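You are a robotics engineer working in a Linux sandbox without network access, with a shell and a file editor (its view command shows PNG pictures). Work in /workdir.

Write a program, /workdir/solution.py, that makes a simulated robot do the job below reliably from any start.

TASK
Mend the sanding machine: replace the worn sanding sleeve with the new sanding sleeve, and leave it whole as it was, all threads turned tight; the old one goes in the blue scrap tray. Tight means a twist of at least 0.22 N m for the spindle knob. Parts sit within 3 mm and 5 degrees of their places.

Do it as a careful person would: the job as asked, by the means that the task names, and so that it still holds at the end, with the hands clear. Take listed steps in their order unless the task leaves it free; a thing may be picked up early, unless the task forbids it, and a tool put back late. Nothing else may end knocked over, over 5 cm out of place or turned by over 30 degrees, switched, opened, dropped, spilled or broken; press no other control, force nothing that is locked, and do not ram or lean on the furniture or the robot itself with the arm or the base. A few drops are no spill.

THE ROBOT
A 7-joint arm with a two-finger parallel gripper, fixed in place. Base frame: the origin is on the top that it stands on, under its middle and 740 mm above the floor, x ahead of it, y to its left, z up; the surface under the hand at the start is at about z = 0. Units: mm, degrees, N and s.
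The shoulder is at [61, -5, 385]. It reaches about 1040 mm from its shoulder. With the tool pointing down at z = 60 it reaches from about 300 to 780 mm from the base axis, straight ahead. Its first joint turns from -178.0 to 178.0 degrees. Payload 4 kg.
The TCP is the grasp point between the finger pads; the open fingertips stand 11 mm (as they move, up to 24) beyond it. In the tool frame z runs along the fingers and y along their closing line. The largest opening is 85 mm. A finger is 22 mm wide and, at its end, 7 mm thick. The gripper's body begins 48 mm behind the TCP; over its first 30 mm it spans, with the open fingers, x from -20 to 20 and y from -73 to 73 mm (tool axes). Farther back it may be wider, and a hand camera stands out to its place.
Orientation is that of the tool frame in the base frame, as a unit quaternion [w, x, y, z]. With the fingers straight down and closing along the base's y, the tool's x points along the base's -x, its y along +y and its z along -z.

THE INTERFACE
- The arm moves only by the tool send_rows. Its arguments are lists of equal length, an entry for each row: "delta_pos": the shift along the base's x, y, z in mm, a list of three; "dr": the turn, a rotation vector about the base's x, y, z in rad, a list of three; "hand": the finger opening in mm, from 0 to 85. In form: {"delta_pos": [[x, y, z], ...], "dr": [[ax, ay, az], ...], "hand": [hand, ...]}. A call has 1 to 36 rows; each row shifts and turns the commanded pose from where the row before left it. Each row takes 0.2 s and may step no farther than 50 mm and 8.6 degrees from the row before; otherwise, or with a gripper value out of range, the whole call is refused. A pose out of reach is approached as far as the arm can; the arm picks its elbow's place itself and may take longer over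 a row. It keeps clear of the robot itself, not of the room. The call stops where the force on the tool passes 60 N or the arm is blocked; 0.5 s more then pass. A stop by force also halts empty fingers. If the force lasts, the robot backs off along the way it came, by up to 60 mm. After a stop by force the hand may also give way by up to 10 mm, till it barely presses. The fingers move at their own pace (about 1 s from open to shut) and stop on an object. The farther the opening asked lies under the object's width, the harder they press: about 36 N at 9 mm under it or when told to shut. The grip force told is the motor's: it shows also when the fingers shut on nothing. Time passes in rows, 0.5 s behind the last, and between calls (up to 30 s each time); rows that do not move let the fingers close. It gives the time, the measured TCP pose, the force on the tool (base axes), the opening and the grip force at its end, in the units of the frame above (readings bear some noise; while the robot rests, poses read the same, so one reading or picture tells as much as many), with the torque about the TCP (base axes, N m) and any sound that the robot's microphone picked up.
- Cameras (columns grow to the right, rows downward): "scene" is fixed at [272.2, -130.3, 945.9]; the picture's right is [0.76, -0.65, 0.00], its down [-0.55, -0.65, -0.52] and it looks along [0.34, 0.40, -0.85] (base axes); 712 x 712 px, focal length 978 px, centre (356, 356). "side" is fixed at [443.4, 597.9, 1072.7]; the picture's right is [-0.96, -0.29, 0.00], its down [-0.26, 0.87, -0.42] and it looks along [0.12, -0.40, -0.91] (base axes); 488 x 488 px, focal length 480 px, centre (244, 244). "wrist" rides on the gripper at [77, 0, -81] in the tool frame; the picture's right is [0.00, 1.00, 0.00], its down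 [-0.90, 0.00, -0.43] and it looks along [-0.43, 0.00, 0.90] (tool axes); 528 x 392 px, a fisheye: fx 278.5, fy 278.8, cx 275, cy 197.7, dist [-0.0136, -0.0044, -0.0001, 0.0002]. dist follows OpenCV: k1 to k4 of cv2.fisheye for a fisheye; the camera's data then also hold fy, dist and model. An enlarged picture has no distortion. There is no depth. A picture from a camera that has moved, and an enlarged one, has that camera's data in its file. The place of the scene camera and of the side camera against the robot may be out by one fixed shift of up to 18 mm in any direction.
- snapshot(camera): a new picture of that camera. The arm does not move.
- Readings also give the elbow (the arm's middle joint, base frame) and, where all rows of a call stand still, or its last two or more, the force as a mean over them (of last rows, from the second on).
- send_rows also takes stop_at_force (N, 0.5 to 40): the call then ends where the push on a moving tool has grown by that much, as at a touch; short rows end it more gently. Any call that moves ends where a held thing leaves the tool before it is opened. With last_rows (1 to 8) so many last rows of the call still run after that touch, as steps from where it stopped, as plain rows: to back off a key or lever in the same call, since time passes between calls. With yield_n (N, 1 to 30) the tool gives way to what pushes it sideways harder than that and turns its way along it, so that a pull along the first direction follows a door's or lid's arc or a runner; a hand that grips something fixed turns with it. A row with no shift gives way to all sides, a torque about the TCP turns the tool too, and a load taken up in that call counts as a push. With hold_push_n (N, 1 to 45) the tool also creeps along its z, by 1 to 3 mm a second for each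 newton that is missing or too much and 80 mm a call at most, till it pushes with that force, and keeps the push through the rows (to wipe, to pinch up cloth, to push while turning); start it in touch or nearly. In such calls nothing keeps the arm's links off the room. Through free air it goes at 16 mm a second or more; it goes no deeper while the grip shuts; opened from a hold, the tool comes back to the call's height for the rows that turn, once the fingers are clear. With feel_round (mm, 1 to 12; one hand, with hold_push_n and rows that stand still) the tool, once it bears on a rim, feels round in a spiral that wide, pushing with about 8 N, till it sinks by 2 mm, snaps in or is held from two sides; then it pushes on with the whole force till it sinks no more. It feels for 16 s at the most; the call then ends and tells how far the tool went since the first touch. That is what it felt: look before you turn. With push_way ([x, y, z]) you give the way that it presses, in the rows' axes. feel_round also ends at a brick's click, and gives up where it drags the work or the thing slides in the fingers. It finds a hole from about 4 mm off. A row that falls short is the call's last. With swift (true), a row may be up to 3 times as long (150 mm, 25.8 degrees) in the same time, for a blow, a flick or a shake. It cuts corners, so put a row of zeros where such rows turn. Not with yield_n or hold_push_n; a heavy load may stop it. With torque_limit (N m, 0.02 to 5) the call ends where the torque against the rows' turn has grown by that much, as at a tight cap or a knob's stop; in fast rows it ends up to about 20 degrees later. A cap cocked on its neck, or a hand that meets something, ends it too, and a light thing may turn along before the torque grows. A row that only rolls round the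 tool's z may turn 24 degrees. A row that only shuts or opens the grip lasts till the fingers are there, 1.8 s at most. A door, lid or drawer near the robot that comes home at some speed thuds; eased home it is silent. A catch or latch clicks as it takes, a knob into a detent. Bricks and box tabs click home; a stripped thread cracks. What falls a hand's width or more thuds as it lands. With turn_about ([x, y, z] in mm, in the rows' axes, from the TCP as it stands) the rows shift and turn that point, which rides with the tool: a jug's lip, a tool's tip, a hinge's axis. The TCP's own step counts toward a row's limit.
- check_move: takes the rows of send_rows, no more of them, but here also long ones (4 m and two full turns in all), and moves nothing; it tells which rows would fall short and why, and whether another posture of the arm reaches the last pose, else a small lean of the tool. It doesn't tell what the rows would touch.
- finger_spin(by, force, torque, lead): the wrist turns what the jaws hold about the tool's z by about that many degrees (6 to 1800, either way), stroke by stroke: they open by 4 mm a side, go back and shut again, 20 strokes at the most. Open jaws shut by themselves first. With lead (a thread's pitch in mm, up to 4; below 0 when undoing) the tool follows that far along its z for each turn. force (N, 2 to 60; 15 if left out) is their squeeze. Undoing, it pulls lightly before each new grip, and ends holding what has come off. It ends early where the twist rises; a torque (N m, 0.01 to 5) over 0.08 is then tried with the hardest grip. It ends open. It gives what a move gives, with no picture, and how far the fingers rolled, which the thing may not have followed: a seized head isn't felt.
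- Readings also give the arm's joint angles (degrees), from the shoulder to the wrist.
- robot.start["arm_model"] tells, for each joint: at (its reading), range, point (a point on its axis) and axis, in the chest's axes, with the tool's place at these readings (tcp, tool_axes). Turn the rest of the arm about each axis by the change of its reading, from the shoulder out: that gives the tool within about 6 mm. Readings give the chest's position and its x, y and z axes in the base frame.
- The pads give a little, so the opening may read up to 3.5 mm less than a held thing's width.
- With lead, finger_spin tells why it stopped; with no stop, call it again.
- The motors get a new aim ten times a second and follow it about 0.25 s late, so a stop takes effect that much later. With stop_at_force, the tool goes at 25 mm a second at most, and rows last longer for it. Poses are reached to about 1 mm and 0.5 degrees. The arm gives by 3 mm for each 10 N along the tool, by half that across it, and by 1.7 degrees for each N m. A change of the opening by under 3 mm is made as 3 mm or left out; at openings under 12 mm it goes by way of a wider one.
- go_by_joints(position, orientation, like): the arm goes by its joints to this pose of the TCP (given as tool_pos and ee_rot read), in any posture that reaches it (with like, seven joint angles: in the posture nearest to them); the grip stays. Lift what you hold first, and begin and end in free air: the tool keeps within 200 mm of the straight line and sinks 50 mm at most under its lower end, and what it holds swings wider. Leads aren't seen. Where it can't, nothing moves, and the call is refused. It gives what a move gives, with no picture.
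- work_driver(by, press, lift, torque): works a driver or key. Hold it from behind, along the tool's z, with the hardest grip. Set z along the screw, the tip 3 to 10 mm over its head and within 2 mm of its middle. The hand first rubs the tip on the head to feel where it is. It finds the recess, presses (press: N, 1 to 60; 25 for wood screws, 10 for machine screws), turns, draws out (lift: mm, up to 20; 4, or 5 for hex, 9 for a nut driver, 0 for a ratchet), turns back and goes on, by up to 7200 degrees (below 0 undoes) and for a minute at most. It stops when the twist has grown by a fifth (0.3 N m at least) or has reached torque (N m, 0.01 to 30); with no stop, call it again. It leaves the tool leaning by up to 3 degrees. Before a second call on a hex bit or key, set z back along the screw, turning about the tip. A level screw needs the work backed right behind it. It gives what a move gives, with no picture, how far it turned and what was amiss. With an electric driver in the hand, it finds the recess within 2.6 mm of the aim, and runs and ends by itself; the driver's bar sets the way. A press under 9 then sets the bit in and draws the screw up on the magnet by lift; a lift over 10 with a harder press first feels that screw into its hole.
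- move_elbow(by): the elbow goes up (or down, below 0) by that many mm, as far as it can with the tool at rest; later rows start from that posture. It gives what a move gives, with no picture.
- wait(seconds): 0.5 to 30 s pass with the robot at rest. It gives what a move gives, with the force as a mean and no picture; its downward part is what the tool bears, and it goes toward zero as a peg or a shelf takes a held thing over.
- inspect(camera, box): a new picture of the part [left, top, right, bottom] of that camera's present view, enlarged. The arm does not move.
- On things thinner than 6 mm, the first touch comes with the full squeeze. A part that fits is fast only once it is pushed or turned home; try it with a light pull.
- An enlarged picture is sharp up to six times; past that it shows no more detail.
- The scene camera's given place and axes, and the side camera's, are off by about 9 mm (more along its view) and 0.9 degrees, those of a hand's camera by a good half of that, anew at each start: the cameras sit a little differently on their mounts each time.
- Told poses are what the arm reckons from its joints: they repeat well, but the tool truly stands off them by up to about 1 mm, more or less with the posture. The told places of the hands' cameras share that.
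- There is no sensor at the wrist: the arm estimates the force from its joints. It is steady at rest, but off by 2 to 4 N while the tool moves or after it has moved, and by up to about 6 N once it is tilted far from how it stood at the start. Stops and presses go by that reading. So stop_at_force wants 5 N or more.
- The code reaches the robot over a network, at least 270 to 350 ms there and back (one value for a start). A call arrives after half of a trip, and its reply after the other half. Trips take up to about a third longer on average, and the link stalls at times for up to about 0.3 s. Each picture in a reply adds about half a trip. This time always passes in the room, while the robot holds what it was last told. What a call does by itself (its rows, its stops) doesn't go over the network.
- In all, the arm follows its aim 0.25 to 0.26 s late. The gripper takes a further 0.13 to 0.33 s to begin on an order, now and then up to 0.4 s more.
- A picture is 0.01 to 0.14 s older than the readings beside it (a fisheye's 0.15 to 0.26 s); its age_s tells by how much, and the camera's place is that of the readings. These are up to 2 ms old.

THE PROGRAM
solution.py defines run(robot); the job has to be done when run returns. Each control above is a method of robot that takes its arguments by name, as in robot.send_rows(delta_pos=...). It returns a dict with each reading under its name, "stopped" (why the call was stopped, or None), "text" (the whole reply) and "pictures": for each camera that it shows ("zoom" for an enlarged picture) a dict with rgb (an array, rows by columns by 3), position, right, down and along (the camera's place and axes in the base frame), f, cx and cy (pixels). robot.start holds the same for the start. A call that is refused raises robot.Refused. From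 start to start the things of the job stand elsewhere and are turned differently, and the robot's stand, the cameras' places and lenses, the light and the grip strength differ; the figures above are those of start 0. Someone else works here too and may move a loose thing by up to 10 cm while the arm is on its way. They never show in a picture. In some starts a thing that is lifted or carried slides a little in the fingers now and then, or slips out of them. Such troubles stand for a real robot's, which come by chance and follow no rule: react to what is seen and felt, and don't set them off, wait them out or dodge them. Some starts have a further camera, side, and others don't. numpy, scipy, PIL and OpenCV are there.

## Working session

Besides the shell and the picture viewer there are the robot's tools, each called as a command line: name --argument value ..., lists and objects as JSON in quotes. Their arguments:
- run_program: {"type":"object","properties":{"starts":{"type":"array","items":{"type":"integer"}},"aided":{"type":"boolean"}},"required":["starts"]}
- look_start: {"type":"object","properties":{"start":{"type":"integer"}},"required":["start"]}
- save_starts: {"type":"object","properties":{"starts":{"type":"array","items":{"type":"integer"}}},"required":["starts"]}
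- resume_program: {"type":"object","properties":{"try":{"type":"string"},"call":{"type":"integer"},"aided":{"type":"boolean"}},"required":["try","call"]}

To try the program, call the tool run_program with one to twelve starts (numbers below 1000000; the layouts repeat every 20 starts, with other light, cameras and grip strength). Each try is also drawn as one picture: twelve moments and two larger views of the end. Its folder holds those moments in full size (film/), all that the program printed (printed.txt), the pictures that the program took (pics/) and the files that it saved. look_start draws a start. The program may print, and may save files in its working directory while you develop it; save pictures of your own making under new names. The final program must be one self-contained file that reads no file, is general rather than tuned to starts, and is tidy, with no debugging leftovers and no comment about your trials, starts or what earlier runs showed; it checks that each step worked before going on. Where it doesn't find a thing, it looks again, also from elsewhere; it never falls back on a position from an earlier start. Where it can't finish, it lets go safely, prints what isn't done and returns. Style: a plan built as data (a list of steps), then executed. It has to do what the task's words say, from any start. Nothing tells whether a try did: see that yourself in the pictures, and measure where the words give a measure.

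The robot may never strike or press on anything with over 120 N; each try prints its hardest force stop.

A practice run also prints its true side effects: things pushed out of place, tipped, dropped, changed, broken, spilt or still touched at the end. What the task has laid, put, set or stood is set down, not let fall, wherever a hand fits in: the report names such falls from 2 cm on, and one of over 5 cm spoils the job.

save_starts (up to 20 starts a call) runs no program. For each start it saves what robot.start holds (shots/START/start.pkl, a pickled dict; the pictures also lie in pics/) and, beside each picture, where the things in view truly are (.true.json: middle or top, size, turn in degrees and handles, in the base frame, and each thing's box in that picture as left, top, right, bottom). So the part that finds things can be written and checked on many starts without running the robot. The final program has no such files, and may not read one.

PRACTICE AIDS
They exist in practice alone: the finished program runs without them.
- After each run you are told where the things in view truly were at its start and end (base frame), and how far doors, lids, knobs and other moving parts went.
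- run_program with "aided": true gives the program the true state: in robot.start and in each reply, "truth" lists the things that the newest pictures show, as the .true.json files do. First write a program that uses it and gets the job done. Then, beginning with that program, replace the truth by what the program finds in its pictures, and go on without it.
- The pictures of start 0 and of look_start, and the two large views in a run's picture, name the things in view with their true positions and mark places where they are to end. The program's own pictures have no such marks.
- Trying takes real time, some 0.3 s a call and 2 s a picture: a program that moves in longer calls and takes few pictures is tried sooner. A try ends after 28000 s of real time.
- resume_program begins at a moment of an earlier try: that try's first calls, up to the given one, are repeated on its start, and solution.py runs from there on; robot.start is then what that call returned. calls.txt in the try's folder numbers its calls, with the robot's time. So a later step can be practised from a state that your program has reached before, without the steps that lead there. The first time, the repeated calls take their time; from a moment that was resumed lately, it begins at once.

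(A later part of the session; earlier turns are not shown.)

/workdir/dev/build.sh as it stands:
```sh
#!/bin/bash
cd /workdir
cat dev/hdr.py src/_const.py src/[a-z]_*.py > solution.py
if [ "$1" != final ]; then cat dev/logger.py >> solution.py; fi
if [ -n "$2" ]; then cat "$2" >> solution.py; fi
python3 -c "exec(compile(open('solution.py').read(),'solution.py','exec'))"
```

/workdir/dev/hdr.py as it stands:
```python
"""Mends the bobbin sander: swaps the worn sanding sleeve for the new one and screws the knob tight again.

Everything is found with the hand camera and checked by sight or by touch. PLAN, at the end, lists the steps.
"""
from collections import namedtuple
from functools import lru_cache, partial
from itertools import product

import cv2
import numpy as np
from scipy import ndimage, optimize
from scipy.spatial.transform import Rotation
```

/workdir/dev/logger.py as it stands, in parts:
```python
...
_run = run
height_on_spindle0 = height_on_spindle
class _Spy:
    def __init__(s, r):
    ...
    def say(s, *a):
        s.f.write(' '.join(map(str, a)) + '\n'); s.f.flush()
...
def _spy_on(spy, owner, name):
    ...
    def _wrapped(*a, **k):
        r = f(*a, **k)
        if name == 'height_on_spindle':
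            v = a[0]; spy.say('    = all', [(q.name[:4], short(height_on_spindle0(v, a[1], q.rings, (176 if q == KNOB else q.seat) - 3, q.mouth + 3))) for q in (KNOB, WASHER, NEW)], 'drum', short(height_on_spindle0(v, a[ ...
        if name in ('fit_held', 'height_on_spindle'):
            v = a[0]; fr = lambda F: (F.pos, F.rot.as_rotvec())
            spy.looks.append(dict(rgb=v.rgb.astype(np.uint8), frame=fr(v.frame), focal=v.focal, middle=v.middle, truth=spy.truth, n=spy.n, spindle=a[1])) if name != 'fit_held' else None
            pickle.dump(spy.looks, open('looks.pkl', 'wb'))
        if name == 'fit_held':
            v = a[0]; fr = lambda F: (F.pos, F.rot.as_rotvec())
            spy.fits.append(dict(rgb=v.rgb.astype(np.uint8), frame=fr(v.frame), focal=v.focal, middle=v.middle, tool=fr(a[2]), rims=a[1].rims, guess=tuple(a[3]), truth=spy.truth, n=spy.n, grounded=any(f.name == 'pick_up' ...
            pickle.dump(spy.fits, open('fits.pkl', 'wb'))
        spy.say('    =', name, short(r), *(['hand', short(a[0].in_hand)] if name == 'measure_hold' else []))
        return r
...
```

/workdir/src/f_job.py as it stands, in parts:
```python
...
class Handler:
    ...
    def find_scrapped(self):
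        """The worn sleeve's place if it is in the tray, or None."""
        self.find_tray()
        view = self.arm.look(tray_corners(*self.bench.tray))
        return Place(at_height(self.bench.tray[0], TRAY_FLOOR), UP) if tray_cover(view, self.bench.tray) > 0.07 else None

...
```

run_program --starts '[84,85]' --aided true

```text
start 84: the program ran to its end; ended at 439 s after 174 calls; force stops 0; side effects: none; picture: runs/028_start84/film.png
truly, at the start (base frame, mm): new sanding sleeve middle [278.0, -377.0, 38.0], turned -96.0 degrees; clamping washer middle [234.0, -629.0, 170.0], turned 135.0 degrees; spindle knob middle [234.0, -629.0, 187.0], turned 135.0 degrees; worn sanding sleeve middle [234.0, -629.0, 124.0], turned 135.0 degrees; bobbin scrap top [430.0, -742.0, 4.0], turned 129.0 degrees; long maple rail middle [-71.0, -304.0, 9.0], turned -135.0 degrees; long maple rail middle [-14.0, -361.0, 9.0], turned -135.0 degrees; cabinet door leaflet middle [-406.0, -335.0, 133.0], turned 135.0 degrees; walnut cross rail middle [46.0, -399.0, 9.0], turned -135.0 degrees
truly, at the end (base frame, mm): new sanding sleeve middle [234.0, -630.0, 124.0], turned -116.0 degrees; clamping washer middle [234.0, -630.0, 170.0], turned -100.0 degrees; spindle knob middle [234.0, -629.0, 187.0], turned 142.0 degrees; worn sanding sleeve middle [431.0, -743.0, 42.0], turned 155.0 degrees; bobbin scrap top [431.0, -742.0, 4.0], turned 129.0 degrees; walnut cross rail middle [46.0, -399.0, 9.0], turned -135.0 degrees; long maple rail middle [-14.0, -361.0, 9.0], turned -135.0 degrees
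Done.

start 85: the program ran to its end; ended at 434 s after 184 calls; force stops 0; side effects: none; picture: runs/028_start85/film.png
truly, at the start (base frame, mm): new sanding sleeve middle [389.0, 19.0, 38.0], turned 103.0 degrees; clamping washer middle [594.0, 127.0, 170.0], turned -135.0 degrees; spindle knob middle [594.0, 127.0, 187.0], turned -135.0 degrees; worn sanding sleeve middle [594.0, 127.0, 124.0], turned -135.0 degrees; bobbin scrap top [684.0, 332.0, 4.0], turned -116.0 degrees; walnut cross rail middle [364.0, -60.0, 9.0], turned -45.0 degrees
truly, at the end (base frame, mm): new sanding sleeve middle [595.0, 127.0, 124.0], turned 115.0 degrees; clamping washer middle [594.0, 128.0, 170.0], turned 159.0 degrees; spindle knob middle [594.0, 127.0, 187.0], turned -20.0 degrees; worn sanding sleeve middle [686.0, 332.0, 42.0], turned -101.0 degrees; bobbin scrap top [685.0, 332.0, 4.0], turned -116.0 degrees; walnut cross rail middle [364.0, -60.0, 9.0], turned -45.0 degrees; long maple rail middle [325.0, -120.0, 9.0], turned -45.0 degrees; blue scrap tray middle [685.0, 332.0, 18.0], turned -116.0 degrees
Done.
```

```bash
cd /workdir && cat > dev/lg.sh <<'E'
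#!/bin/bash
# usage: lg.sh run_dir from_regex [nlines]
sed -n "/$2/,\$p" /workdir/runs/$1/log.txt | grep -v -E "^      d " | sed -E 's/stopped in row ([0-9]+): the (.{6}).*/STOP\1 \2/; s/ q7 [-0-9.]+//; s/ send / /; s/\.0([],])/\1/g; s/, /,/g; s/^([0-9]+ [^< ]+<[^< ]+<[^< ]+)<[^ ]*/\1/' | cut -c1-190 | head -${3:-60}
E
grep -h -E "= (all|tray_cover|snug|lower|confirm)" runs/028_*/log.txt | sed 's/, /,/g' | cut -c1-150; dev/lg.sh 028_start84 "lower<slide_home" 400 | grep -v "^      T" | grep -v "= all" | cut -c1-130 | head -70
```

```text
    = confirm [[277.98,-377.37,0.0],[0.0,0.0,1.0],None]
    = lower -0.1
    = lower -0.01
    = lower 0.3
    = tray_cover 0.09
    = lower -0.27
    = all [('spin',[181.5,0.04]),('clam',[161.0,0.24]),('new ',[85.5,0.69])] drum [166.0,0.65]
    = lower -0.2
    = all [('spin',[181.75,0.04]),('clam',[163.5,0.69]),('new ',[91.5,0.74])] drum [161.0,0.25]
    = lower 0.39
    = all [('spin',[184.25,0.9]),('clam',[163.75,0.31]),('new ',[92.75,0.43])] drum [161.0,0.2]
    = snug 0.44
    = all [('spin',[176.25,0.88]),('clam',[164.0,0.25]),('new ',[90.0,0.45])] drum [161.0,0.18]
    = confirm [[388.92,18.55,0.0],[0.0,0.0,1.0],None]
    = lower 0.68
    = lower 1.24
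    = lower 0.1
    = tray_cover 0.09
    = lower 0.89
    = all [('spin',[181.5,0.05]),('clam',[161.25,0.28]),('new ',[85.75,0.67])] drum [166.5,0.66]
    = lower 0.09
    = all [('spin',[192.75,0.05]),('clam',[163.75,0.69]),('new ',[91.75,0.78])] drum [161.0,0.27]
    = lower 6.46
    = lower 1.79
    = all [('spin',[184.0,0.89]),('clam',[163.75,0.32]),('new ',[90.0,0.44])] drum [161.0,0.17]
    = snug 0.55
    = all [('spin',[176.75,0.91]),('clam',[163.5,0.22]),('new ',[87.25,0.45])] drum [161.0,0.12]
100 feel<lower<slide_home t251.9 [234.1,-630.3,151.1] sw-0 l-0 F[1.8,-0.5,1] M0.13 o42.8 g15.3 STOP23 force 
101 feel<lower<slide_home t253.3 [234.2,-630.5,151.1] sw-0 l-0 F[1.5,0,1.1] M0.16 o42.8 g15.0 STOP2 force 
    = lower -0.27
102 grip<let_go<mount t255.0 [234.2,-630.5,151] sw-0 l-0 F[1.6,-0.5,0.5] M0.16 o64.0 g0.1
103 move<let_go<mount t256.1 [234.1,-630.5,191.2] sw-0 l-0 F[0.5,0.5,-0.5] M0.02 o64.0 g0.0
104 move<travel<see_spindle t257.2 [233.8,-629.6,232.8] sw-0 l-0 F[0.6,-0.9,-1.7] M0.02 o64.0 g0.2
105 move<travel<see_spindle t258.5 [248.6,-671.6,261.9] sw0 l-0 F[2.1,-1.1,-1.3] M0.06 o84.8 g0.1
106 insp look<see_spindle<find_mounted<search<locate<mount
    = height_on_spindle [85.5,0.69]
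107 move<travel<pick_up t262.9 [163.9,-597.7,232.4] sw-105 l-0 F[-0.1,-2.3,-0.7] M0.09 o46.0 g0.0
108 move<travel<pick_up t264.2 [164.7,-598.1,151.4] sw-105 l-0 F[0.2,0.6,-1.4] M-0.01 o46.0 g0.1
109 insp look<spot<look_at<pick_up<take
    = spot [[0.69,[[163.73,-597.56,84],[0,0,1],None]]]
110 move<travel<reach_round t265.8 [163.2,-597.8,132.5] sw-105 l-0 F[2.3,-0.3,0] M0.02 o46.0 g0.0
111 feel<reach_round<pick_up t267.5 [163.3,-597,112.4] sw-105 l-0 F[0.6,-1.1,0.2] M0.04 o46.0 g0.0
112 insp look<spot<look_at<pick_up<take
    = spot [[0.67,[[164.33,-597.76,84],[0,0,1],None]]]
113 grip<close_on<pick_up t269.7 [164.4,-596.9,113.1] sw-105 l-0 F[1.3,-1,0.2] M0.06 o25.2 g39.0
114 move<travel<line_up t271.1 [163.7,-596.7,242.1] sw-105 l-0 F[1.9,-0.4,-1.2] M0.16 o25.2 g38.8
115 move<travel<line_up t274.9 [234.6,-629.3,241.7] sw-0 l-0 F[1,2.3,-0.2] M0.05 o25.2 g38.9
116 move<travel<line_up t276.0 [233.8,-630,234] sw-0 l-0 F[1.5,0.4,-0.5] M0.05 o25.2 g39.0
117 insp look<measure_hold<line_up<mount
    = fit_held [[[0.52,-0.61,29.39],[-0,0.01,-1],None],0.71]
    = measure_hold True hand [[0.52,-0.61,29.39],[-0,0.01,-1],None]
118 insp look<line_up<mount
119 move<line_up<mount t278.5 [233,-628.6,229.6] sw-0 l-0 F[2.6,-0.7,-1.5] M0.0 o25.2 g38.9
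120 move<line_up<mount t279.6 [233.4,-628.9,223.7] sw-0 l-0 F[1.1,-0.4,0.3] M0.06 o25.2 g38.4
    = line_up [233.99,-629.39,84]
121 feel<lower<slide_home t282.6 [233.2,-628.7,193.2] sw-0 l-0 F[0.4,2.8,0.5] M0.13 o25.2 g38.5 STOP10 force 
122 feel<lower<slide_home t284.0 [233.3,-628.7,193.2] sw-0 l-0 F[0.6,2.4,0.2] M0.06 o25.2 g38.5 STOP2 force 
    = lower -0.2
123 grip<let_go<mount t285.7 [233.5,-629.8,192.9] sw-0 l-0 F[0.6,2.5,-0.7] M0.14 o46.0 g0.0
124 move<let_go<mount t286.8 [233.2,-629.5,232.9] sw-0 l-0 F[1.7,0.6,-0.8] M-0.05 o46.0 g0.1
125 move<travel<see_spindle t288.2 [249,-671.7,261.7] sw0 l-0 F[1.2,-0.8,0.1] M-0.04 o85.2 g0.0
126 insp look<see_spindle<find_mounted<search<locate<mount
    = height_on_spindle [163.5,0.69]
127 move<travel<pick_up t293.1 [267.8,-557.7,233.6] sw130 l-0 F[1.1,-1,0.1] M0.08 o54.0 g0.0
128 move<travel<pick_up t294.5 [268.4,-557.4,161] sw130 l-0 F[0.3,-0.9,-0.9] M0.13 o54.0 g0.0
129 insp look<spot<look_at<pick_up<take
    = spot [[1,[[267.64,-558.52,84],[0,0,1],5]]]
130 move<travel<reach_round t296.1 [267.8,-558.8,142.2] sw130 l-0 F[1.3,0.4,-0.8] M-0.06 o54.0 g0.2
131 feel<reach_round<pick_up t298.4 [267.6,-558.2,110.8] sw130 l-0 F[0.2,-1,1.3] M0.11 o54.0 g0.0
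132 insp look<spot<look_at<pick_up<take
    = spot [[1,[[267.39,-559.11,84],[0,0,1],2.5]]]
133 grip<close_on<pick_up t300.8 [267.4,-558.3,111.3] sw130 l-0 F[0.2,-0.9,1.5] M0.13 o35.6 g39.1
134 move<travel<line_up t302.2 [266.9,-558,240.4] sw130 l-0 F[2.4,1.3,-1.6] M0.03 o35.6 g38.7
135 move<travel<line_up t306.4 [233.3,-629.6,239.7] sw0 l-1 F[1,0.5,-0.7] M0.04 o35.6 g39.0
136 move<travel<line_up t307.5 [233.7,-630.3,232.1] sw0 l-1 F[2,-0.3,0.3] M0.08 o35.6 g39.0
137 insp look<measure_hold<line_up<mount
    = fit_held [[[-0.78,-0.48,27.51],[0.01,-0,-1],None],0.86]
    = measure_hold True hand [[-0.78,-0.48,27.51],[0.01,-0,-1],None]
138 insp look<line_up<mount
139 move<line_up<mount t309.9 [233.5,-629.7,228.2] sw-0 l1 F[2.6,-0.3,-0.5] M0.08 o35.6 g38.6
140 move<line_up<mount t311.0 [233.6,-629.9,222.6] sw-0 l1 F[1.4,-0.1,-1.6] M0.06 o35.6 g38.9
    = line_up [233.85,-629.14,84]
141 feel<lower<slide_home t313.0 [233.5,-629.1,210.9] sw-0 l0 F[2.1,-0.5,1.3] M0.11 o35.2 g38.4 STOP5 force 
142 feel<lower<slide_home t314.4 [233.5,-629.1,210.9] sw-0 l0 F[2.1,-0.5,1.1] M0.12 o35.2 g39.2 STOP2 force 
    = lower 0.39
143 grip<let_go<mount t315.8 [233.4,-630,210.8] sw-0 l1 F[0.8,-0.4,1] M0.04 o55.2 g0.1
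144 move<let_go<mount t316.9 [233.5,-629.4,250.1] sw-0 l1 F[0.9,1,-1.9] M0.08 o55.2 g0.1
145 move<travel<see_spindle t318.2 [249.5,-671.8,262.4] sw-0 l-0 F[-0.1,2.1,-1.8] M0.06 o85.2 g0.0
146 insp look<see_spindle<find_mounted<search<locate<mount
    = height_on_spindle [184.25,0.9]
147 move<travel<reach_round t322.7 [234.2,-629.7,242.6] sw125 l0 F[1.8,0.4,0.4] M0.08 o54.4 g0.1
148 feel<reach_round<screw_down t324.9 [235,-629.9,211.4] sw125 l0 F[2,1.1,0.2] M0.11 o54.4 g0.1
149 grip<close_on<screw_down t326.6 [233.4,-629.5,212] sw125 l-0 F[0.3,1.9,1.7] M-0.15 o36.0 g39.3
150 screw_down t327.6 [233.4,-629.5,212] sw125 l-0 F[0.2,4.3,5.4] M-0.18 o36.0 g38.4
151 screw_down t332.8 [233.7,-629.4,211.1] sw-150 l-0 F[-0.5,0.5,2.5] M0.09 o35.6 g38.6
152 regrip<screw_down t340.4 [233.2,-630,210.8] sw150 l-0 F[-0.2,-0.4,-0.9] M0.0 o35.2 g39.4
153 screw_down t346.5 [234.1,-629.7,209.6] sw-150 l-0 F[0.6,3.2,0.4] M0.05 o35.2 g38.5
```

View /workdir/runs/028_start84/film.png

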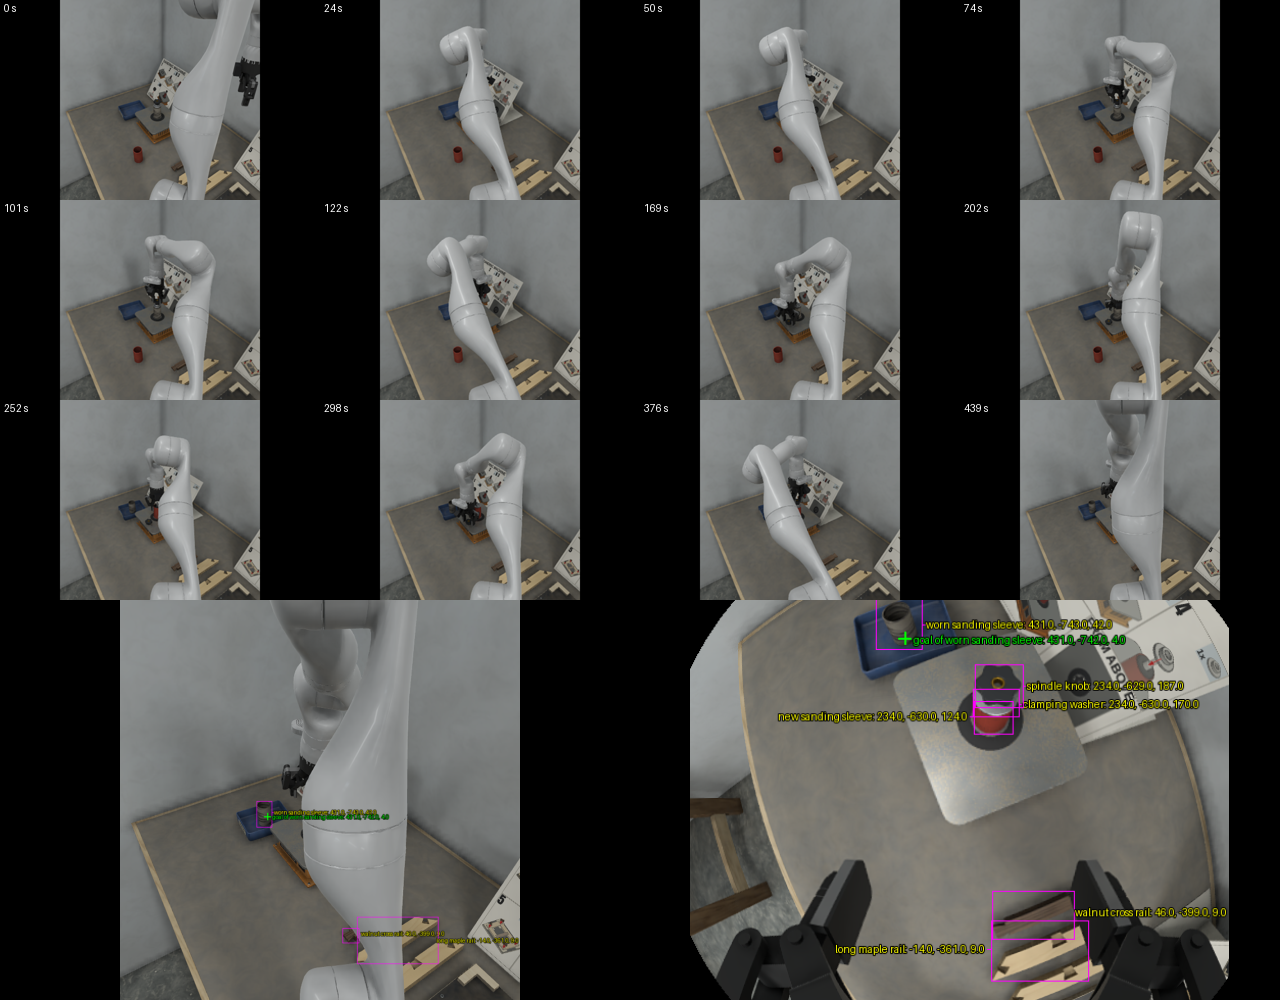

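```bash
cd /workdir && python3 - <<'E'
p='/workdir/dev/logger.py'; s=open(p).read()
s=s.replace("""        if name == 'height_on_spindle':
""","""        if name == 'find_tray' and r: spy.say('    = cover', round(tray_cover0(a[0], r), 3))
        if name == 'height_on_spindle':
""")
s=s.replace("height_on_spindle0 = height_on_spindle\n","height_on_spindle0, tray_cover0 = height_on_spindle, tray_cover\n")
open(p,'w').write(s)
E
sed -i 's/self.bench.tray) > 0.07/self.bench.tray) > 0.045/' src/f_job.py; dev/build.sh
```

```text
(no output)
```

run_program --starts '[86,87,88,89,90,91,92,93,94,95,96,97]' --aided true

```text
start 86: the program ran to its end; ended at 492 s after 205 calls; force stops 0; side effects: none; picture: runs/029_start86/film.png
truly, at the start (base frame, mm): new sanding sleeve middle [581.0, 10.0, 38.0], turned 0.0 degrees; clamping washer middle [665.0, 198.0, 170.0], turned -135.0 degrees; spindle knob middle [665.0, 198.0, 187.0], turned -135.0 degrees; worn sanding sleeve middle [665.0, 198.0, 124.0], turned -135.0 degrees; bobbin scrap top [732.0, 447.0, 4.0], turned -147.0 degrees
truly, at the end (base frame, mm): new sanding sleeve middle [665.0, 198.0, 124.0], turned 28.0 degrees; clamping washer middle [665.0, 198.0, 170.0], turned -19.0 degrees; spindle knob middle [665.0, 198.0, 187.0], turned -131.0 degrees; worn sanding sleeve middle [733.0, 448.0, 42.0], turned -100.0 degrees; bobbin scrap top [732.0, 448.0, 4.0], turned -147.0 degrees; walnut cross rail middle [435.0, 11.0, 9.0], turned -45.0 degrees; long maple rail middle [396.0, -50.0, 9.0], turned -45.0 degrees
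Done.

start 87: the program ran to its end; ended at 455 s after 207 calls; force stops 0; side effects: none; picture: runs/029_start87/film.png
truly, at the start (base frame, mm): new sanding sleeve middle [306.0, 141.0, 38.0], turned 150.0 degrees; clamping washer middle [488.0, 92.0, 170.0], turned -135.0 degrees; spindle knob middle [488.0, 92.0, 187.0], turned -135.0 degrees; worn sanding sleeve middle [488.0, 92.0, 124.0], turned -135.0 degrees; bobbin scrap top [632.0, 283.0, 4.0], turned -130.0 degrees
truly, at the end (base frame, mm): new sanding sleeve middle [489.0, 91.0, 124.0], turned -180.0 degrees; clamping washer middle [488.0, 92.0, 170.0], turned 107.0 degrees; spindle knob middle [488.0, 92.0, 187.0], turned -22.0 degrees; worn sanding sleeve middle [633.0, 284.0, 42.0], turned -112.0 degrees; bobbin scrap top [632.0, 283.0, 4.0], turned -130.0 degrees; walnut cross rail middle [258.0, -95.0, 9.0], turned -45.0 degrees; long maple rail middle [219.0, -156.0, 9.0], turned -45.0 degrees
Done.

start 88: the program ran to its end; ended at 804 s after 525 calls; force stops 0; side effects: none; picture: runs/029_start88/film.png
truly, at the start (base frame, mm): new sanding sleeve middle [103.0, -237.0, 38.0], turned -179.0 degrees; clamping washer middle [57.0, -523.0, 170.0], turned 135.0 degrees; spindle knob middle [57.0, -523.0, 187.0], turned 135.0 degrees; worn sanding sleeve middle [57.0, -523.0, 124.0], turned 135.0 degrees; bobbin scrap top [275.0, -615.0, 4.0], turned 114.0 degrees
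truly, at the end (base frame, mm): rubber drum middle [56.0, -523.0, 125.0], turned 135.0 degrees; new sanding sleeve middle [103.0, -237.0, 38.0], turned -179.0 degrees; clamping washer middle [29.0, -451.0, 90.0], turned 117.0 degrees; spindle knob middle [128.0, -495.0, 95.0], turned -9.0 degrees; worn sanding sleeve middle [275.0, -616.0, 42.0], turned 173.0 degrees; bobbin scrap top [275.0, -616.0, 4.0], turned 114.0 degrees; walnut cross rail middle [-131.0, -294.0, 9.0], turned -135.0 degrees; long maple rail middle [-191.0, -255.0, 9.0], turned -135.0 degrees; long maple rail middle [-247.0, -198.0, 9.0], turned -135.0 degrees
pull off the worn sleeve and put it in the scrap tray: the scrap tray is not where it was
slide the new sleeve onto the drum: the new sleeve could not be picked up
slide the new sleeve onto the drum: the arm did not get to its pose (stopped in row 2: the arm was blocked (arm near the robot's body); the commanded pose is now the measured one)
slide the new sleeve onto the drum: the arm did not get to its pose (stopped in row 2: the arm was blocked (arm near the robot's body); the commanded pose is now the measured one)
slide the new sleeve onto the drum: the arm did not get to its pose (stopped in row 2: the arm was blocked (arm near the robot's body); the commanded pose is now the measured one)
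slide the new sleeve onto the drum: the new sleeve could not be picked up
Not done: slide the new sleeve onto the drum; put the clamping washer back; set the knob on its thread; screw the knob tight; draw the hand back

start 89: the program ran to its end; ended at 434 s after 177 calls; force stops 0; side effects: none; picture: runs/029_start89/film.png
truly, at the start (base frame, mm): new sanding sleeve middle [495.0, 232.0, 38.0], turned 52.0 degrees; clamping washer middle [629.0, 163.0, 170.0], turned -135.0 degrees; spindle knob middle [629.0, 163.0, 187.0], turned -135.0 degrees; worn sanding sleeve middle [629.0, 163.0, 124.0], turned -135.0 degrees; bobbin scrap top [811.0, 347.0, 4.0], turned -135.0 degrees; walnut cross rail middle [400.0, -25.0, 9.0], turned -45.0 degrees; long maple rail middle [361.0, -85.0, 9.0], turned -45.0 degrees
truly, at the end (base frame, mm): new sanding sleeve middle [630.0, 163.0, 124.0], turned 116.0 degrees; clamping washer middle [629.0, 163.0, 170.0], turned -130.0 degrees; spindle knob middle [629.0, 163.0, 187.0], turned -14.0 degrees; worn sanding sleeve middle [812.0, 348.0, 42.0], turned -126.0 degrees; bobbin scrap top [811.0, 347.0, 4.0], turned -135.0 degrees; walnut cross rail middle [400.0, -25.0, 9.0], turned -45.0 degrees; long maple rail middle [361.0, -85.0, 9.0], turned -45.0 degrees
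Done.

start 90: the program ran to its end; ended at 878 s after 538 calls; force stops 0; side effects: none; picture: runs/029_start90/film.png
truly, at the start (base frame, mm): new sanding sleeve middle [243.0, -151.0, 38.0], turned 33.0 degrees; clamping washer middle [410.0, -280.0, 170.0], turned -180.0 degrees; spindle knob middle [410.0, -280.0, 187.0], turned -180.0 degrees; worn sanding sleeve middle [410.0, -280.0, 124.0], turned 180.0 degrees; bobbin scrap top [636.0, -234.0, 4.0], turned 176.0 degrees; sanding machine leaflet middle [591.0, -497.0, 133.0], turned -178.0 degrees; blue scrap tray middle [636.0, -234.0, 18.0], turned 176.0 degrees
truly, at the end (base frame, mm): new sanding sleeve middle [411.0, -280.0, 124.0], turned 9.0 degrees; clamping washer middle [410.0, -280.0, 170.0], turned 158.0 degrees; spindle knob middle [410.0, -280.0, 187.0], turned -88.0 degrees; worn sanding sleeve middle [635.0, -234.0, 42.0], turned -156.0 degrees; bobbin scrap top [636.0, -234.0, 4.0], turned 176.0 degrees; walnut cross rail middle [115.0, -250.0, 9.0], turned -90.0 degrees; long maple rail middle [45.0, -265.0, 9.0], turned -90.0 degrees; blue scrap tray middle [636.0, -234.0, 18.0], turned 176.0 degrees
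take off the clamping washer and put it aside: the part slipped out of the fingers
slide the new sleeve onto the drum: the new sleeve could not be picked up
slide the new sleeve onto the drum: the new sleeve could not be picked up
slide the new sleeve onto the drum: the new sleeve could not be picked up
Done.

start 91: the program ran to its end; ended at 425 s after 177 calls; force stops 0; side effects: none; picture: runs/029_start91/film.png
truly, at the start (base frame, mm): new sanding sleeve middle [381.0, -60.0, 38.0], turned 38.0 degrees; clamping washer middle [488.0, 92.0, 170.0], turned -135.0 degrees; spindle knob middle [488.0, 92.0, 187.0], turned -135.0 degrees; worn sanding sleeve middle [488.0, 92.0, 124.0], turned -135.0 degrees; bobbin scrap top [602.0, 284.0, 4.0], turned -126.0 degrees
truly, at the end (base frame, mm): new sanding sleeve middle [489.0, 92.0, 124.0], turned 40.0 degrees; clamping washer middle [488.0, 92.0, 170.0], turned -136.0 degrees; spindle knob middle [488.0, 92.0, 187.0], turned -30.0 degrees; worn sanding sleeve middle [602.0, 284.0, 42.0], turned -101.0 degrees; bobbin scrap top [602.0, 284.0, 4.0], turned -126.0 degrees; walnut cross rail middle [258.0, -95.0, 9.0], turned -45.0 degrees; long maple rail middle [219.0, -156.0, 9.0], turned -45.0 degrees; sanding machine leaflet middle [744.0, 70.0, 133.0], turned -127.0 degrees; blue scrap tray middle [602.0, 284.0, 18.0], turned -126.0 degrees
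Done.

start 92: the program ran to its end; ended at 429 s after 188 calls; force stops 0; side effects: none; picture: runs/029_start92/film.png
truly, at the start (base frame, mm): new sanding sleeve middle [431.0, 259.0, 38.0], turned -30.0 degrees; clamping washer middle [559.0, 163.0, 170.0], turned -135.0 degrees; spindle knob middle [559.0, 163.0, 187.0], turned -135.0 degrees; worn sanding sleeve middle [559.0, 163.0, 124.0], turned -135.0 degrees; bobbin scrap top [712.0, 384.0, 4.0], turned -128.0 degrees
truly, at the end (base frame, mm): new sanding sleeve middle [560.0, 163.0, 124.0], turned 26.0 degrees; clamping washer middle [559.0, 163.0, 170.0], turned -130.0 degrees; spindle knob middle [559.0, 163.0, 187.0], turned -133.0 degrees; worn sanding sleeve middle [713.0, 386.0, 42.0], turned -123.0 degrees; bobbin scrap top [712.0, 384.0, 4.0], turned -128.0 degrees; walnut cross rail middle [329.0, -25.0, 9.0], turned -45.0 degrees; long maple rail middle [290.0, -85.0, 9.0], turned -45.0 degrees
Done.

start 93: the program ran to its end; ended at 461 s after 192 calls; force stops 0; side effects: none; picture: runs/029_start93/film.png
truly, at the start (base frame, mm): new sanding sleeve middle [397.0, 120.0, 38.0], turned -23.0 degrees; clamping washer middle [629.0, 163.0, 170.0], turned -135.0 degrees; spindle knob middle [629.0, 163.0, 187.0], turned -135.0 degrees; worn sanding sleeve middle [629.0, 163.0, 124.0], turned -135.0 degrees; bobbin scrap top [679.0, 411.0, 4.0], turned -140.0 degrees; walnut cross rail middle [400.0, -25.0, 9.0], turned -45.0 degrees
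truly, at the end (base frame, mm): new sanding sleeve middle [629.0, 163.0, 124.0], turned -29.0 degrees; clamping washer middle [629.0, 162.0, 170.0], turned -133.0 degrees; spindle knob middle [629.0, 163.0, 187.0], turned -77.0 degrees; worn sanding sleeve middle [681.0, 412.0, 42.0], turned -88.0 degrees; bobbin scrap top [680.0, 412.0, 4.0], turned -140.0 degrees; walnut cross rail middle [400.0, -25.0, 9.0], turned -45.0 degrees; long maple rail middle [361.0, -85.0, 9.0], turned -45.0 degrees
pull off the worn sleeve and put it in the scrap tray: the scrap tray is not where it was
pull off the worn sleeve and put it in the scrap tray: the scrap tray is not where it was
Done.

start 94: the program ran to its end; ended at 435 s after 187 calls; force stops 0; side effects: none; picture: runs/029_start94/film.png
truly, at the start (base frame, mm): new sanding sleeve middle [281.0, 228.0, 38.0], turned -36.0 degrees; clamping washer middle [523.0, 127.0, 170.0], turned -135.0 degrees; spindle knob middle [523.0, 127.0, 187.0], turned -135.0 degrees; worn sanding sleeve middle [523.0, 127.0, 124.0], turned -135.0 degrees; bobbin scrap top [672.0, 308.0, 4.0], turned -134.0 degrees
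truly, at the end (base frame, mm): new sanding sleeve middle [524.0, 127.0, 124.0], turned -63.0 degrees; clamping washer middle [524.0, 127.0, 170.0], turned -6.0 degrees; spindle knob middle [523.0, 127.0, 187.0], turned -82.0 degrees; worn sanding sleeve middle [673.0, 310.0, 42.0], turned -114.0 degrees; bobbin scrap top [673.0, 308.0, 4.0], turned -134.0 degrees; walnut cross rail middle [293.0, -60.0, 9.0], turned -45.0 degrees; long maple rail middle [255.0, -120.0, 9.0], turned -45.0 degrees
Done.

start 95: the program ran to its end; ended at 336 s after 145 calls; force stops 0; side effects: none; picture: runs/029_start95/film.png
truly, at the start (base frame, mm): new sanding sleeve middle [355.0, 379.0, 38.0], turned -28.0 degrees; clamping washer middle [330.0, 560.0, 170.0], turned -90.0 degrees; spindle knob middle [330.0, 560.0, 187.0], turned -90.0 degrees; worn sanding sleeve middle [330.0, 560.0, 124.0], turned -90.0 degrees; bobbin scrap top [215.0, 787.0, 4.0], turned -127.0 degrees; walnut cross rail middle [300.0, 265.0, 9.0], turned 0.0 degrees
truly, at the end (base frame, mm): rubber drum middle [329.0, 560.0, 125.0], turned -90.0 degrees; new sanding sleeve middle [355.0, 379.0, 38.0], turned -28.0 degrees; clamping washer middle [349.0, 484.0, 90.0], turned -74.0 degrees; spindle knob middle [255.0, 541.0, 95.0], turned 135.0 degrees; worn sanding sleeve middle [349.0, 486.0, 126.0], turned -75.0 degrees; bobbin scrap top [215.0, 787.0, 4.0], turned -127.0 degrees; walnut cross rail middle [300.0, 265.0, 9.0], turned 0.0 degrees; long maple rail middle [315.0, 195.0, 9.0], turned 0.0 degrees; long maple rail middle [315.0, 115.0, 9.0], turned 0.0 degrees
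pull off the worn sleeve and put it in the scrap tray: the scrap tray is not where it was
pull off the worn sleeve and put it in the scrap tray: the scrap tray is not where it was
pull off the worn sleeve and put it in the scrap tray: the scrap tray is not where it was
pull off the worn sleeve and put it in the scrap tray: the scrap tray is not where it was
pull off the worn sleeve and put it in the scrap tray: the scrap tray is not where it was
let go: the arm did not get to its pose (out of reach)
let go: the arm did not get to its pose (out of reach)
Not done: pull off the worn sleeve and put it in the scrap tray; slide the new sleeve onto the drum; put the clamping washer back; set the knob on its thread; screw the knob tight; draw the hand back

start 96: the program ran to its end; ended at 424 s after 185 calls; force stops 0; side effects: none; picture: runs/029_start96/film.png
truly, at the start (base frame, mm): new sanding sleeve middle [302.0, 171.0, 38.0], turned -18.0 degrees; clamping washer middle [559.0, 92.0, 170.0], turned -135.0 degrees; spindle knob middle [559.0, 92.0, 187.0], turned -135.0 degrees; worn sanding sleeve middle [559.0, 92.0, 124.0], turned -135.0 degrees; bobbin scrap top [639.0, 348.0, 4.0], turned -152.0 degrees; walnut cross rail middle [329.0, -96.0, 9.0], turned -45.0 degrees; long maple rail middle [290.0, -156.0, 9.0], turned -45.0 degrees
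truly, at the end (base frame, mm): new sanding sleeve middle [559.0, 91.0, 124.0], turned -38.0 degrees; clamping washer middle [558.0, 92.0, 170.0], turned 170.0 degrees; spindle knob middle [559.0, 92.0, 187.0], turned -28.0 degrees; worn sanding sleeve middle [641.0, 349.0, 42.0], turned -116.0 degrees; bobbin scrap top [640.0, 349.0, 4.0], turned -152.0 degrees; walnut cross rail middle [329.0, -96.0, 9.0], turned -45.0 degrees; long maple rail middle [290.0, -156.0, 9.0], turned -45.0 degrees
screw the knob tight: the fingers did not shut on the spindle knob
Done.

start 97: the program ran to its end; ended at 457 s after 188 calls; force stops 0; side effects: none; picture: runs/029_start97/film.png
truly, at the start (base frame, mm): new sanding sleeve middle [474.0, -23.0, 38.0], turned 16.0 degrees; clamping washer middle [559.0, 163.0, 170.0], turned -135.0 degrees; spindle knob middle [559.0, 163.0, 187.0], turned -135.0 degrees; worn sanding sleeve middle [559.0, 163.0, 124.0], turned -135.0 degrees; bobbin scrap top [671.0, 405.0, 4.0], turned -167.0 degrees
truly, at the end (base frame, mm): new sanding sleeve middle [559.0, 163.0, 124.0], turned 31.0 degrees; clamping washer middle [559.0, 162.0, 170.0], turned -128.0 degrees; spindle knob middle [559.0, 163.0, 187.0], turned -142.0 degrees; worn sanding sleeve middle [673.0, 405.0, 42.0], turned -120.0 degrees; bobbin scrap top [671.0, 405.0, 4.0], turned -167.0 degrees; walnut cross rail middle [329.0, -25.0, 9.0], turned -45.0 degrees; long maple rail middle [290.0, -85.0, 9.0], turned -45.0 degrees
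Done.
```

```bash
cd /workdir && dev/lg.sh 029_start88 "travel<pick_up" 22 | cut -c1-150; grep -m3 -B3 "blocked" runs/029_start88/log.txt | cut -c1-170; echo; dev/lg.sh 029_start95 "travel<scrap" 16| cut -c1-150; grep -B3 -m2 "let go" runs/029_start95/log.txt | cut -c1-170; echo; grep -B16 -A8 "did not shut" runs/029_start96/log.txt | grep -v "  d " | cut -c1-150; grep -h "= cover" runs/029*/log.txt | awk '{printf "%s ", $3}'; echo; grep -h "= tray_cover" runs/029*/log.txt | awk '{printf "%s ", $3}'
```

```text
93 move<travel<pick_up t234.8 [101.7,-237,233.5] sw-3 l-20 F[-0.5,1,1] M-0.11 o64.5 g0.1
94 move<travel<pick_up t236.5 [102.9,-237.1,130.8] sw-3 l-20 F[-1,-0.6,0.7] M0.07 o64.5 g0.1
95 insp look<spot<look_at<pick_up<take
    = spot [[1,[[101.94,-236.88,0],[0,0,1],None]]]
96 move<travel<reach_round t238.1 [102.5,-236.7,111.6] sw-3 l-20 F[-0.1,0.3,2.3] M0.06 o64.5 g0.0
97 feel<reach_round<pick_up t241.2 [102,-236.9,64.9] sw-3 l-20 F[0.9,0.9,1.9] M0.18 o64.5 g0.1
98 insp look<spot<look_at<pick_up<take
    = spot []
99 move<pick_up<take t242.8 [101.7,-237.4,105.4] sw-3 l-20 F[0.7,0.6,0.4] M-0.04 o64.5 g0.1
100 move<travel<look_down_on t244.3 [102.2,-236.8,233.4] sw-3 l-20 F[0.1,-0.4,0.6] M-0.1 o64.5 g0.1
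101 move<travel<look_down_on t246.1 [71,-165.8,329.9] sw0 l0 F[0.2,-1.9,-0.2] M-0.04 o85.1 g0.2
102 insp look<spot<search<locate<take
    = spot [[1,[[101.48,-236.89,0],[0,0,1],None]]]
103 move<travel<look_down_on t248.1 [127.4,-184.3,290] sw0 l0 F[2,0.8,0.8] M-0.02 o85.1 g0.1
104 insp look<spot<confirm<search
    = spot [[1,[[101.92,-236.96,0],[0,0,1],None]]]
105 move<travel<look_down_on t250.5 [31.2,-218.9,289.5] sw0 l0 F[1.2,1.8,0] M-0.13 o85.1 g0.1
106 insp look<spot<confirm<search
    = spot [[1,[[102.39,-237.28,0],[0,0,1],None]]]
    = confirm [[101.92,-236.96,0],[0,0,1],None]
107 move<travel<pick_up t253.8 [101.2,-237.2,233.5] sw-3 l-20 F[0.5,-0.1,0.4] M-0.03 o64.5 g0.1
108 move<travel<pick_up t255.3 [101.9,-236.7,130.7] sw-3 l-20 F[0.6,1,0.9] M0.15 o64.5 g0.1
      d [-0.0, 0.5, -0.4] [-0.2, -0.1, 0.5]
286 insp look<spot<search<locate<take
    = spot [[1.0, [[101.58, -236.83, 0.0], [0.0, 0.0, 1.0], None]]]
287 send move<travel<look_down_on<confirm t491.3 [74.2, -166.8, 328.1] sw0 l-0 F[0.6, 1.0, 0.5] M-0.03 o85.1 g0.0 q7 24.6 stops so far: 1 stopped in row 2: the arm was bl
      d [0.0, 0.0, 0.0] [0.0, 0.0, 0.0]
!! slide the new sleeve onto the drum: the arm did not get to its pose (stopped in row 2: the arm was blocked (arm near the robot's body); the commanded pose is now the m
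--
      d [-0.1, 0.3, -0.2] [-0.2, -0.1, -0.0]
319 insp look<spot<search<locate<take
    = spot [[1.0, [[101.75, -236.96, 0.0], [0.0, 0.0, 1.0], None]]]
320 send move<travel<look_down_on<confirm t532.0 [73.6, -167.1, 328.5] sw-0 l0 F[1.8, 0.9, -1.1] M-0.01 o85.1 g0.1 q7 24.1 stops so far: 2 stopped in row 2: the arm was b

76 move<travel<scrap t214.0 [328.7,561.3,278.4] sw-0 l25 F[-0.1,-0.4,-0.2] M-0.12 o42.3 g16.5
      T worn sanding sleeve [330,562,251] yaw -90.0 tilt 0 rel [-10.4,0.6,25.4]
77 move<travel<scrap t216.1 [212.8,787.5,277.8] sw10 l25 F[0.1,-2.5,0.7] M0.02 o42.3 g17.0
      T worn sanding sleeve [214,788,250] yaw -65.0 tilt 0 rel [-11.3,1.2,25.4]
78 move<travel<scrap t217.7 [213.9,787.5,179.6] sw10 l25 F[0.4,-0.2,-0.7] M0.07 o42.3 g17.4
      T worn sanding sleeve [215,788,152] yaw -65.0 tilt 0 rel [-11.1,1.1,25.3]
79 snap look<scrap
    = find_tray None
80 move<travel<look_down_on t220.1 [213.2,788,279.3] sw10 l25 F[0.1,-1.8,-0.3] M-0.04 o42.3 g16.9
      T worn sanding sleeve [214,788,252] yaw -65.0 tilt 0 rel [-11.4,0.8,24.8]
81 move<travel<look_down_on t221.5 [204,753.7,329.6] sw-0 l25 F[0.8,-1.4,0] M0.02 o42.3 g16.9
      T worn sanding sleeve [205,754,302] yaw -74.0 tilt 0 rel [-11.2,0.8,25.2]
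82 snap look<find_tray<scrap
      T worn sanding sleeve [206,754,302] yaw -74.0 tilt 0 rel [-11,1.8,25.3]
    = cover 0.115
    = find_tray [[213.5,788.55,0],52.93]
    = spot []
139 send move<travel<look_down_on<search t325.9 [657.9, 522.4, 344.6] sw-0 l24 F[-31.6, -13.0, -12.8] M-0.42 o84.9 g0.1 q7 -2.1
      d [-26.5, -2.1, 14.6] [-1.0, -0.2, 0.7]
!! let go: the arm did not get to its pose (out of reach)
--
      d [0.0, 1.3, 0.3] [-0.2, -0.5, -0.0]
142 send move<travel<look_down_on<withdraw t331.2 [525.7, 397.0, 315.8] sw1 l25 F[-1.3, -0.9, 0.5] M0.01 o85.2 g0.0 q7 0.9
      d [27.2, 0.7, -14.2] [1.0, 0.2, -0.9]
!! let go: the arm did not get to its pose (out of reach)

    = lower 0.35
144 send grip<let_go<mount t295.1 [558.0, 91.6, 210.4] sw0 l1 F[-0.1, -1.7, -1.0] M0.06 o55.2 g0.0 q7 -21.8
145 send move<let_go<mount t296.9 [558.3, 92.2, 249.4] sw0 l1 F[-1.5, -1.5, -0.5] M-0.07 o55.2 g0.0 q7 -19.9
146 send move<travel<see_spindle<find_mounted t298.8 [602.1, 99.0, 262.4] sw0 l0 F[-0.7, -0.9, 0.0] M-0.08 o85.3 g0.2 q7 -17.4
147 insp look<see_spindle<find_mounted<search<locate<mount
    = all [('spin', [183.75, 0.88]), ('clam', [165.25, 0.27]), ('new ', [89.0, 0.39])] drum [161.5, 0.27]
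    = height_on_spindle [183.75, 0.88]
148 send move<travel<reach_round<screw_down t302.9 [557.1, 91.5, 241.2] sw112 l0 F[0.8, -2.8, 0.1] M-0.1 o54.5 g0.0 q7 76.2
149 send feel<reach_round<screw_down t305.1 [558.0, 92.2, 210.1] sw112 l0 F[-0.2, -2.9, -0.2] M0.11 o54.5 g0.0 q7 73.9
150 send grip<close_on<screw_down t306.9 [558.1, 92.0, 210.5] sw112 l0 F[-0.6, -3.0, 0.4] M0.22 o37.9 g28.9 q7 74.5
!! screw the knob tight: the fingers did not shut on the spindle knob
151 send grip<recover t308.5 [558.1, 92.0, 210.5] sw112 l0 F[-0.5, -3.0, 0.3] M0.1 o57.5 g0.1 q7 74.0
152 send move<recover t310.4 [558.1, 91.9, 258.3] sw112 l0 F[-1.5, -0.8, -1.7] M-0.06 o57.5 g0.0 q7 76.9
153 send move<travel<see_spindle<find_mounted t311.6 [535.0, 130.1, 261.9] sw107 l0 F[-1.9, -0.7, -0.9] M-0.06 o85.3 g0.2 q7 71.7
154 insp look<see_spindle<find_mounted<search<locate<screw_down
    = all [('spin', [183.5, 0.89]), ('clam', [164.0, 0.3]), ('new ', [90.5, 0.43])] drum [161.0, 0.21]
0.0 0.0 0.249 0.083 0.0 0.0 0.302 0.106 0.0 0.0 0.129 0.311 0.068 0.0 0.0 0.296 0.103 0.0 0.0 0.321 0.061 0.0 0.0 0.314 0.114 0.0 0.0 0.296 0.117 0.0 0.0 0.036 0.045 0.269 0.077 0.0 0.0 0.289 0.076 0.0 0.0 0.115 0.117 0.115 0.115 0.114 0.0 0.0 0.0 0.293 0.074 0.0 0.0 0.292 0.072 
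0.08 0.1 0.09 0.1 0.07 0.09 0.1 0.08 0.08 0.0 0.08 0.07 
```

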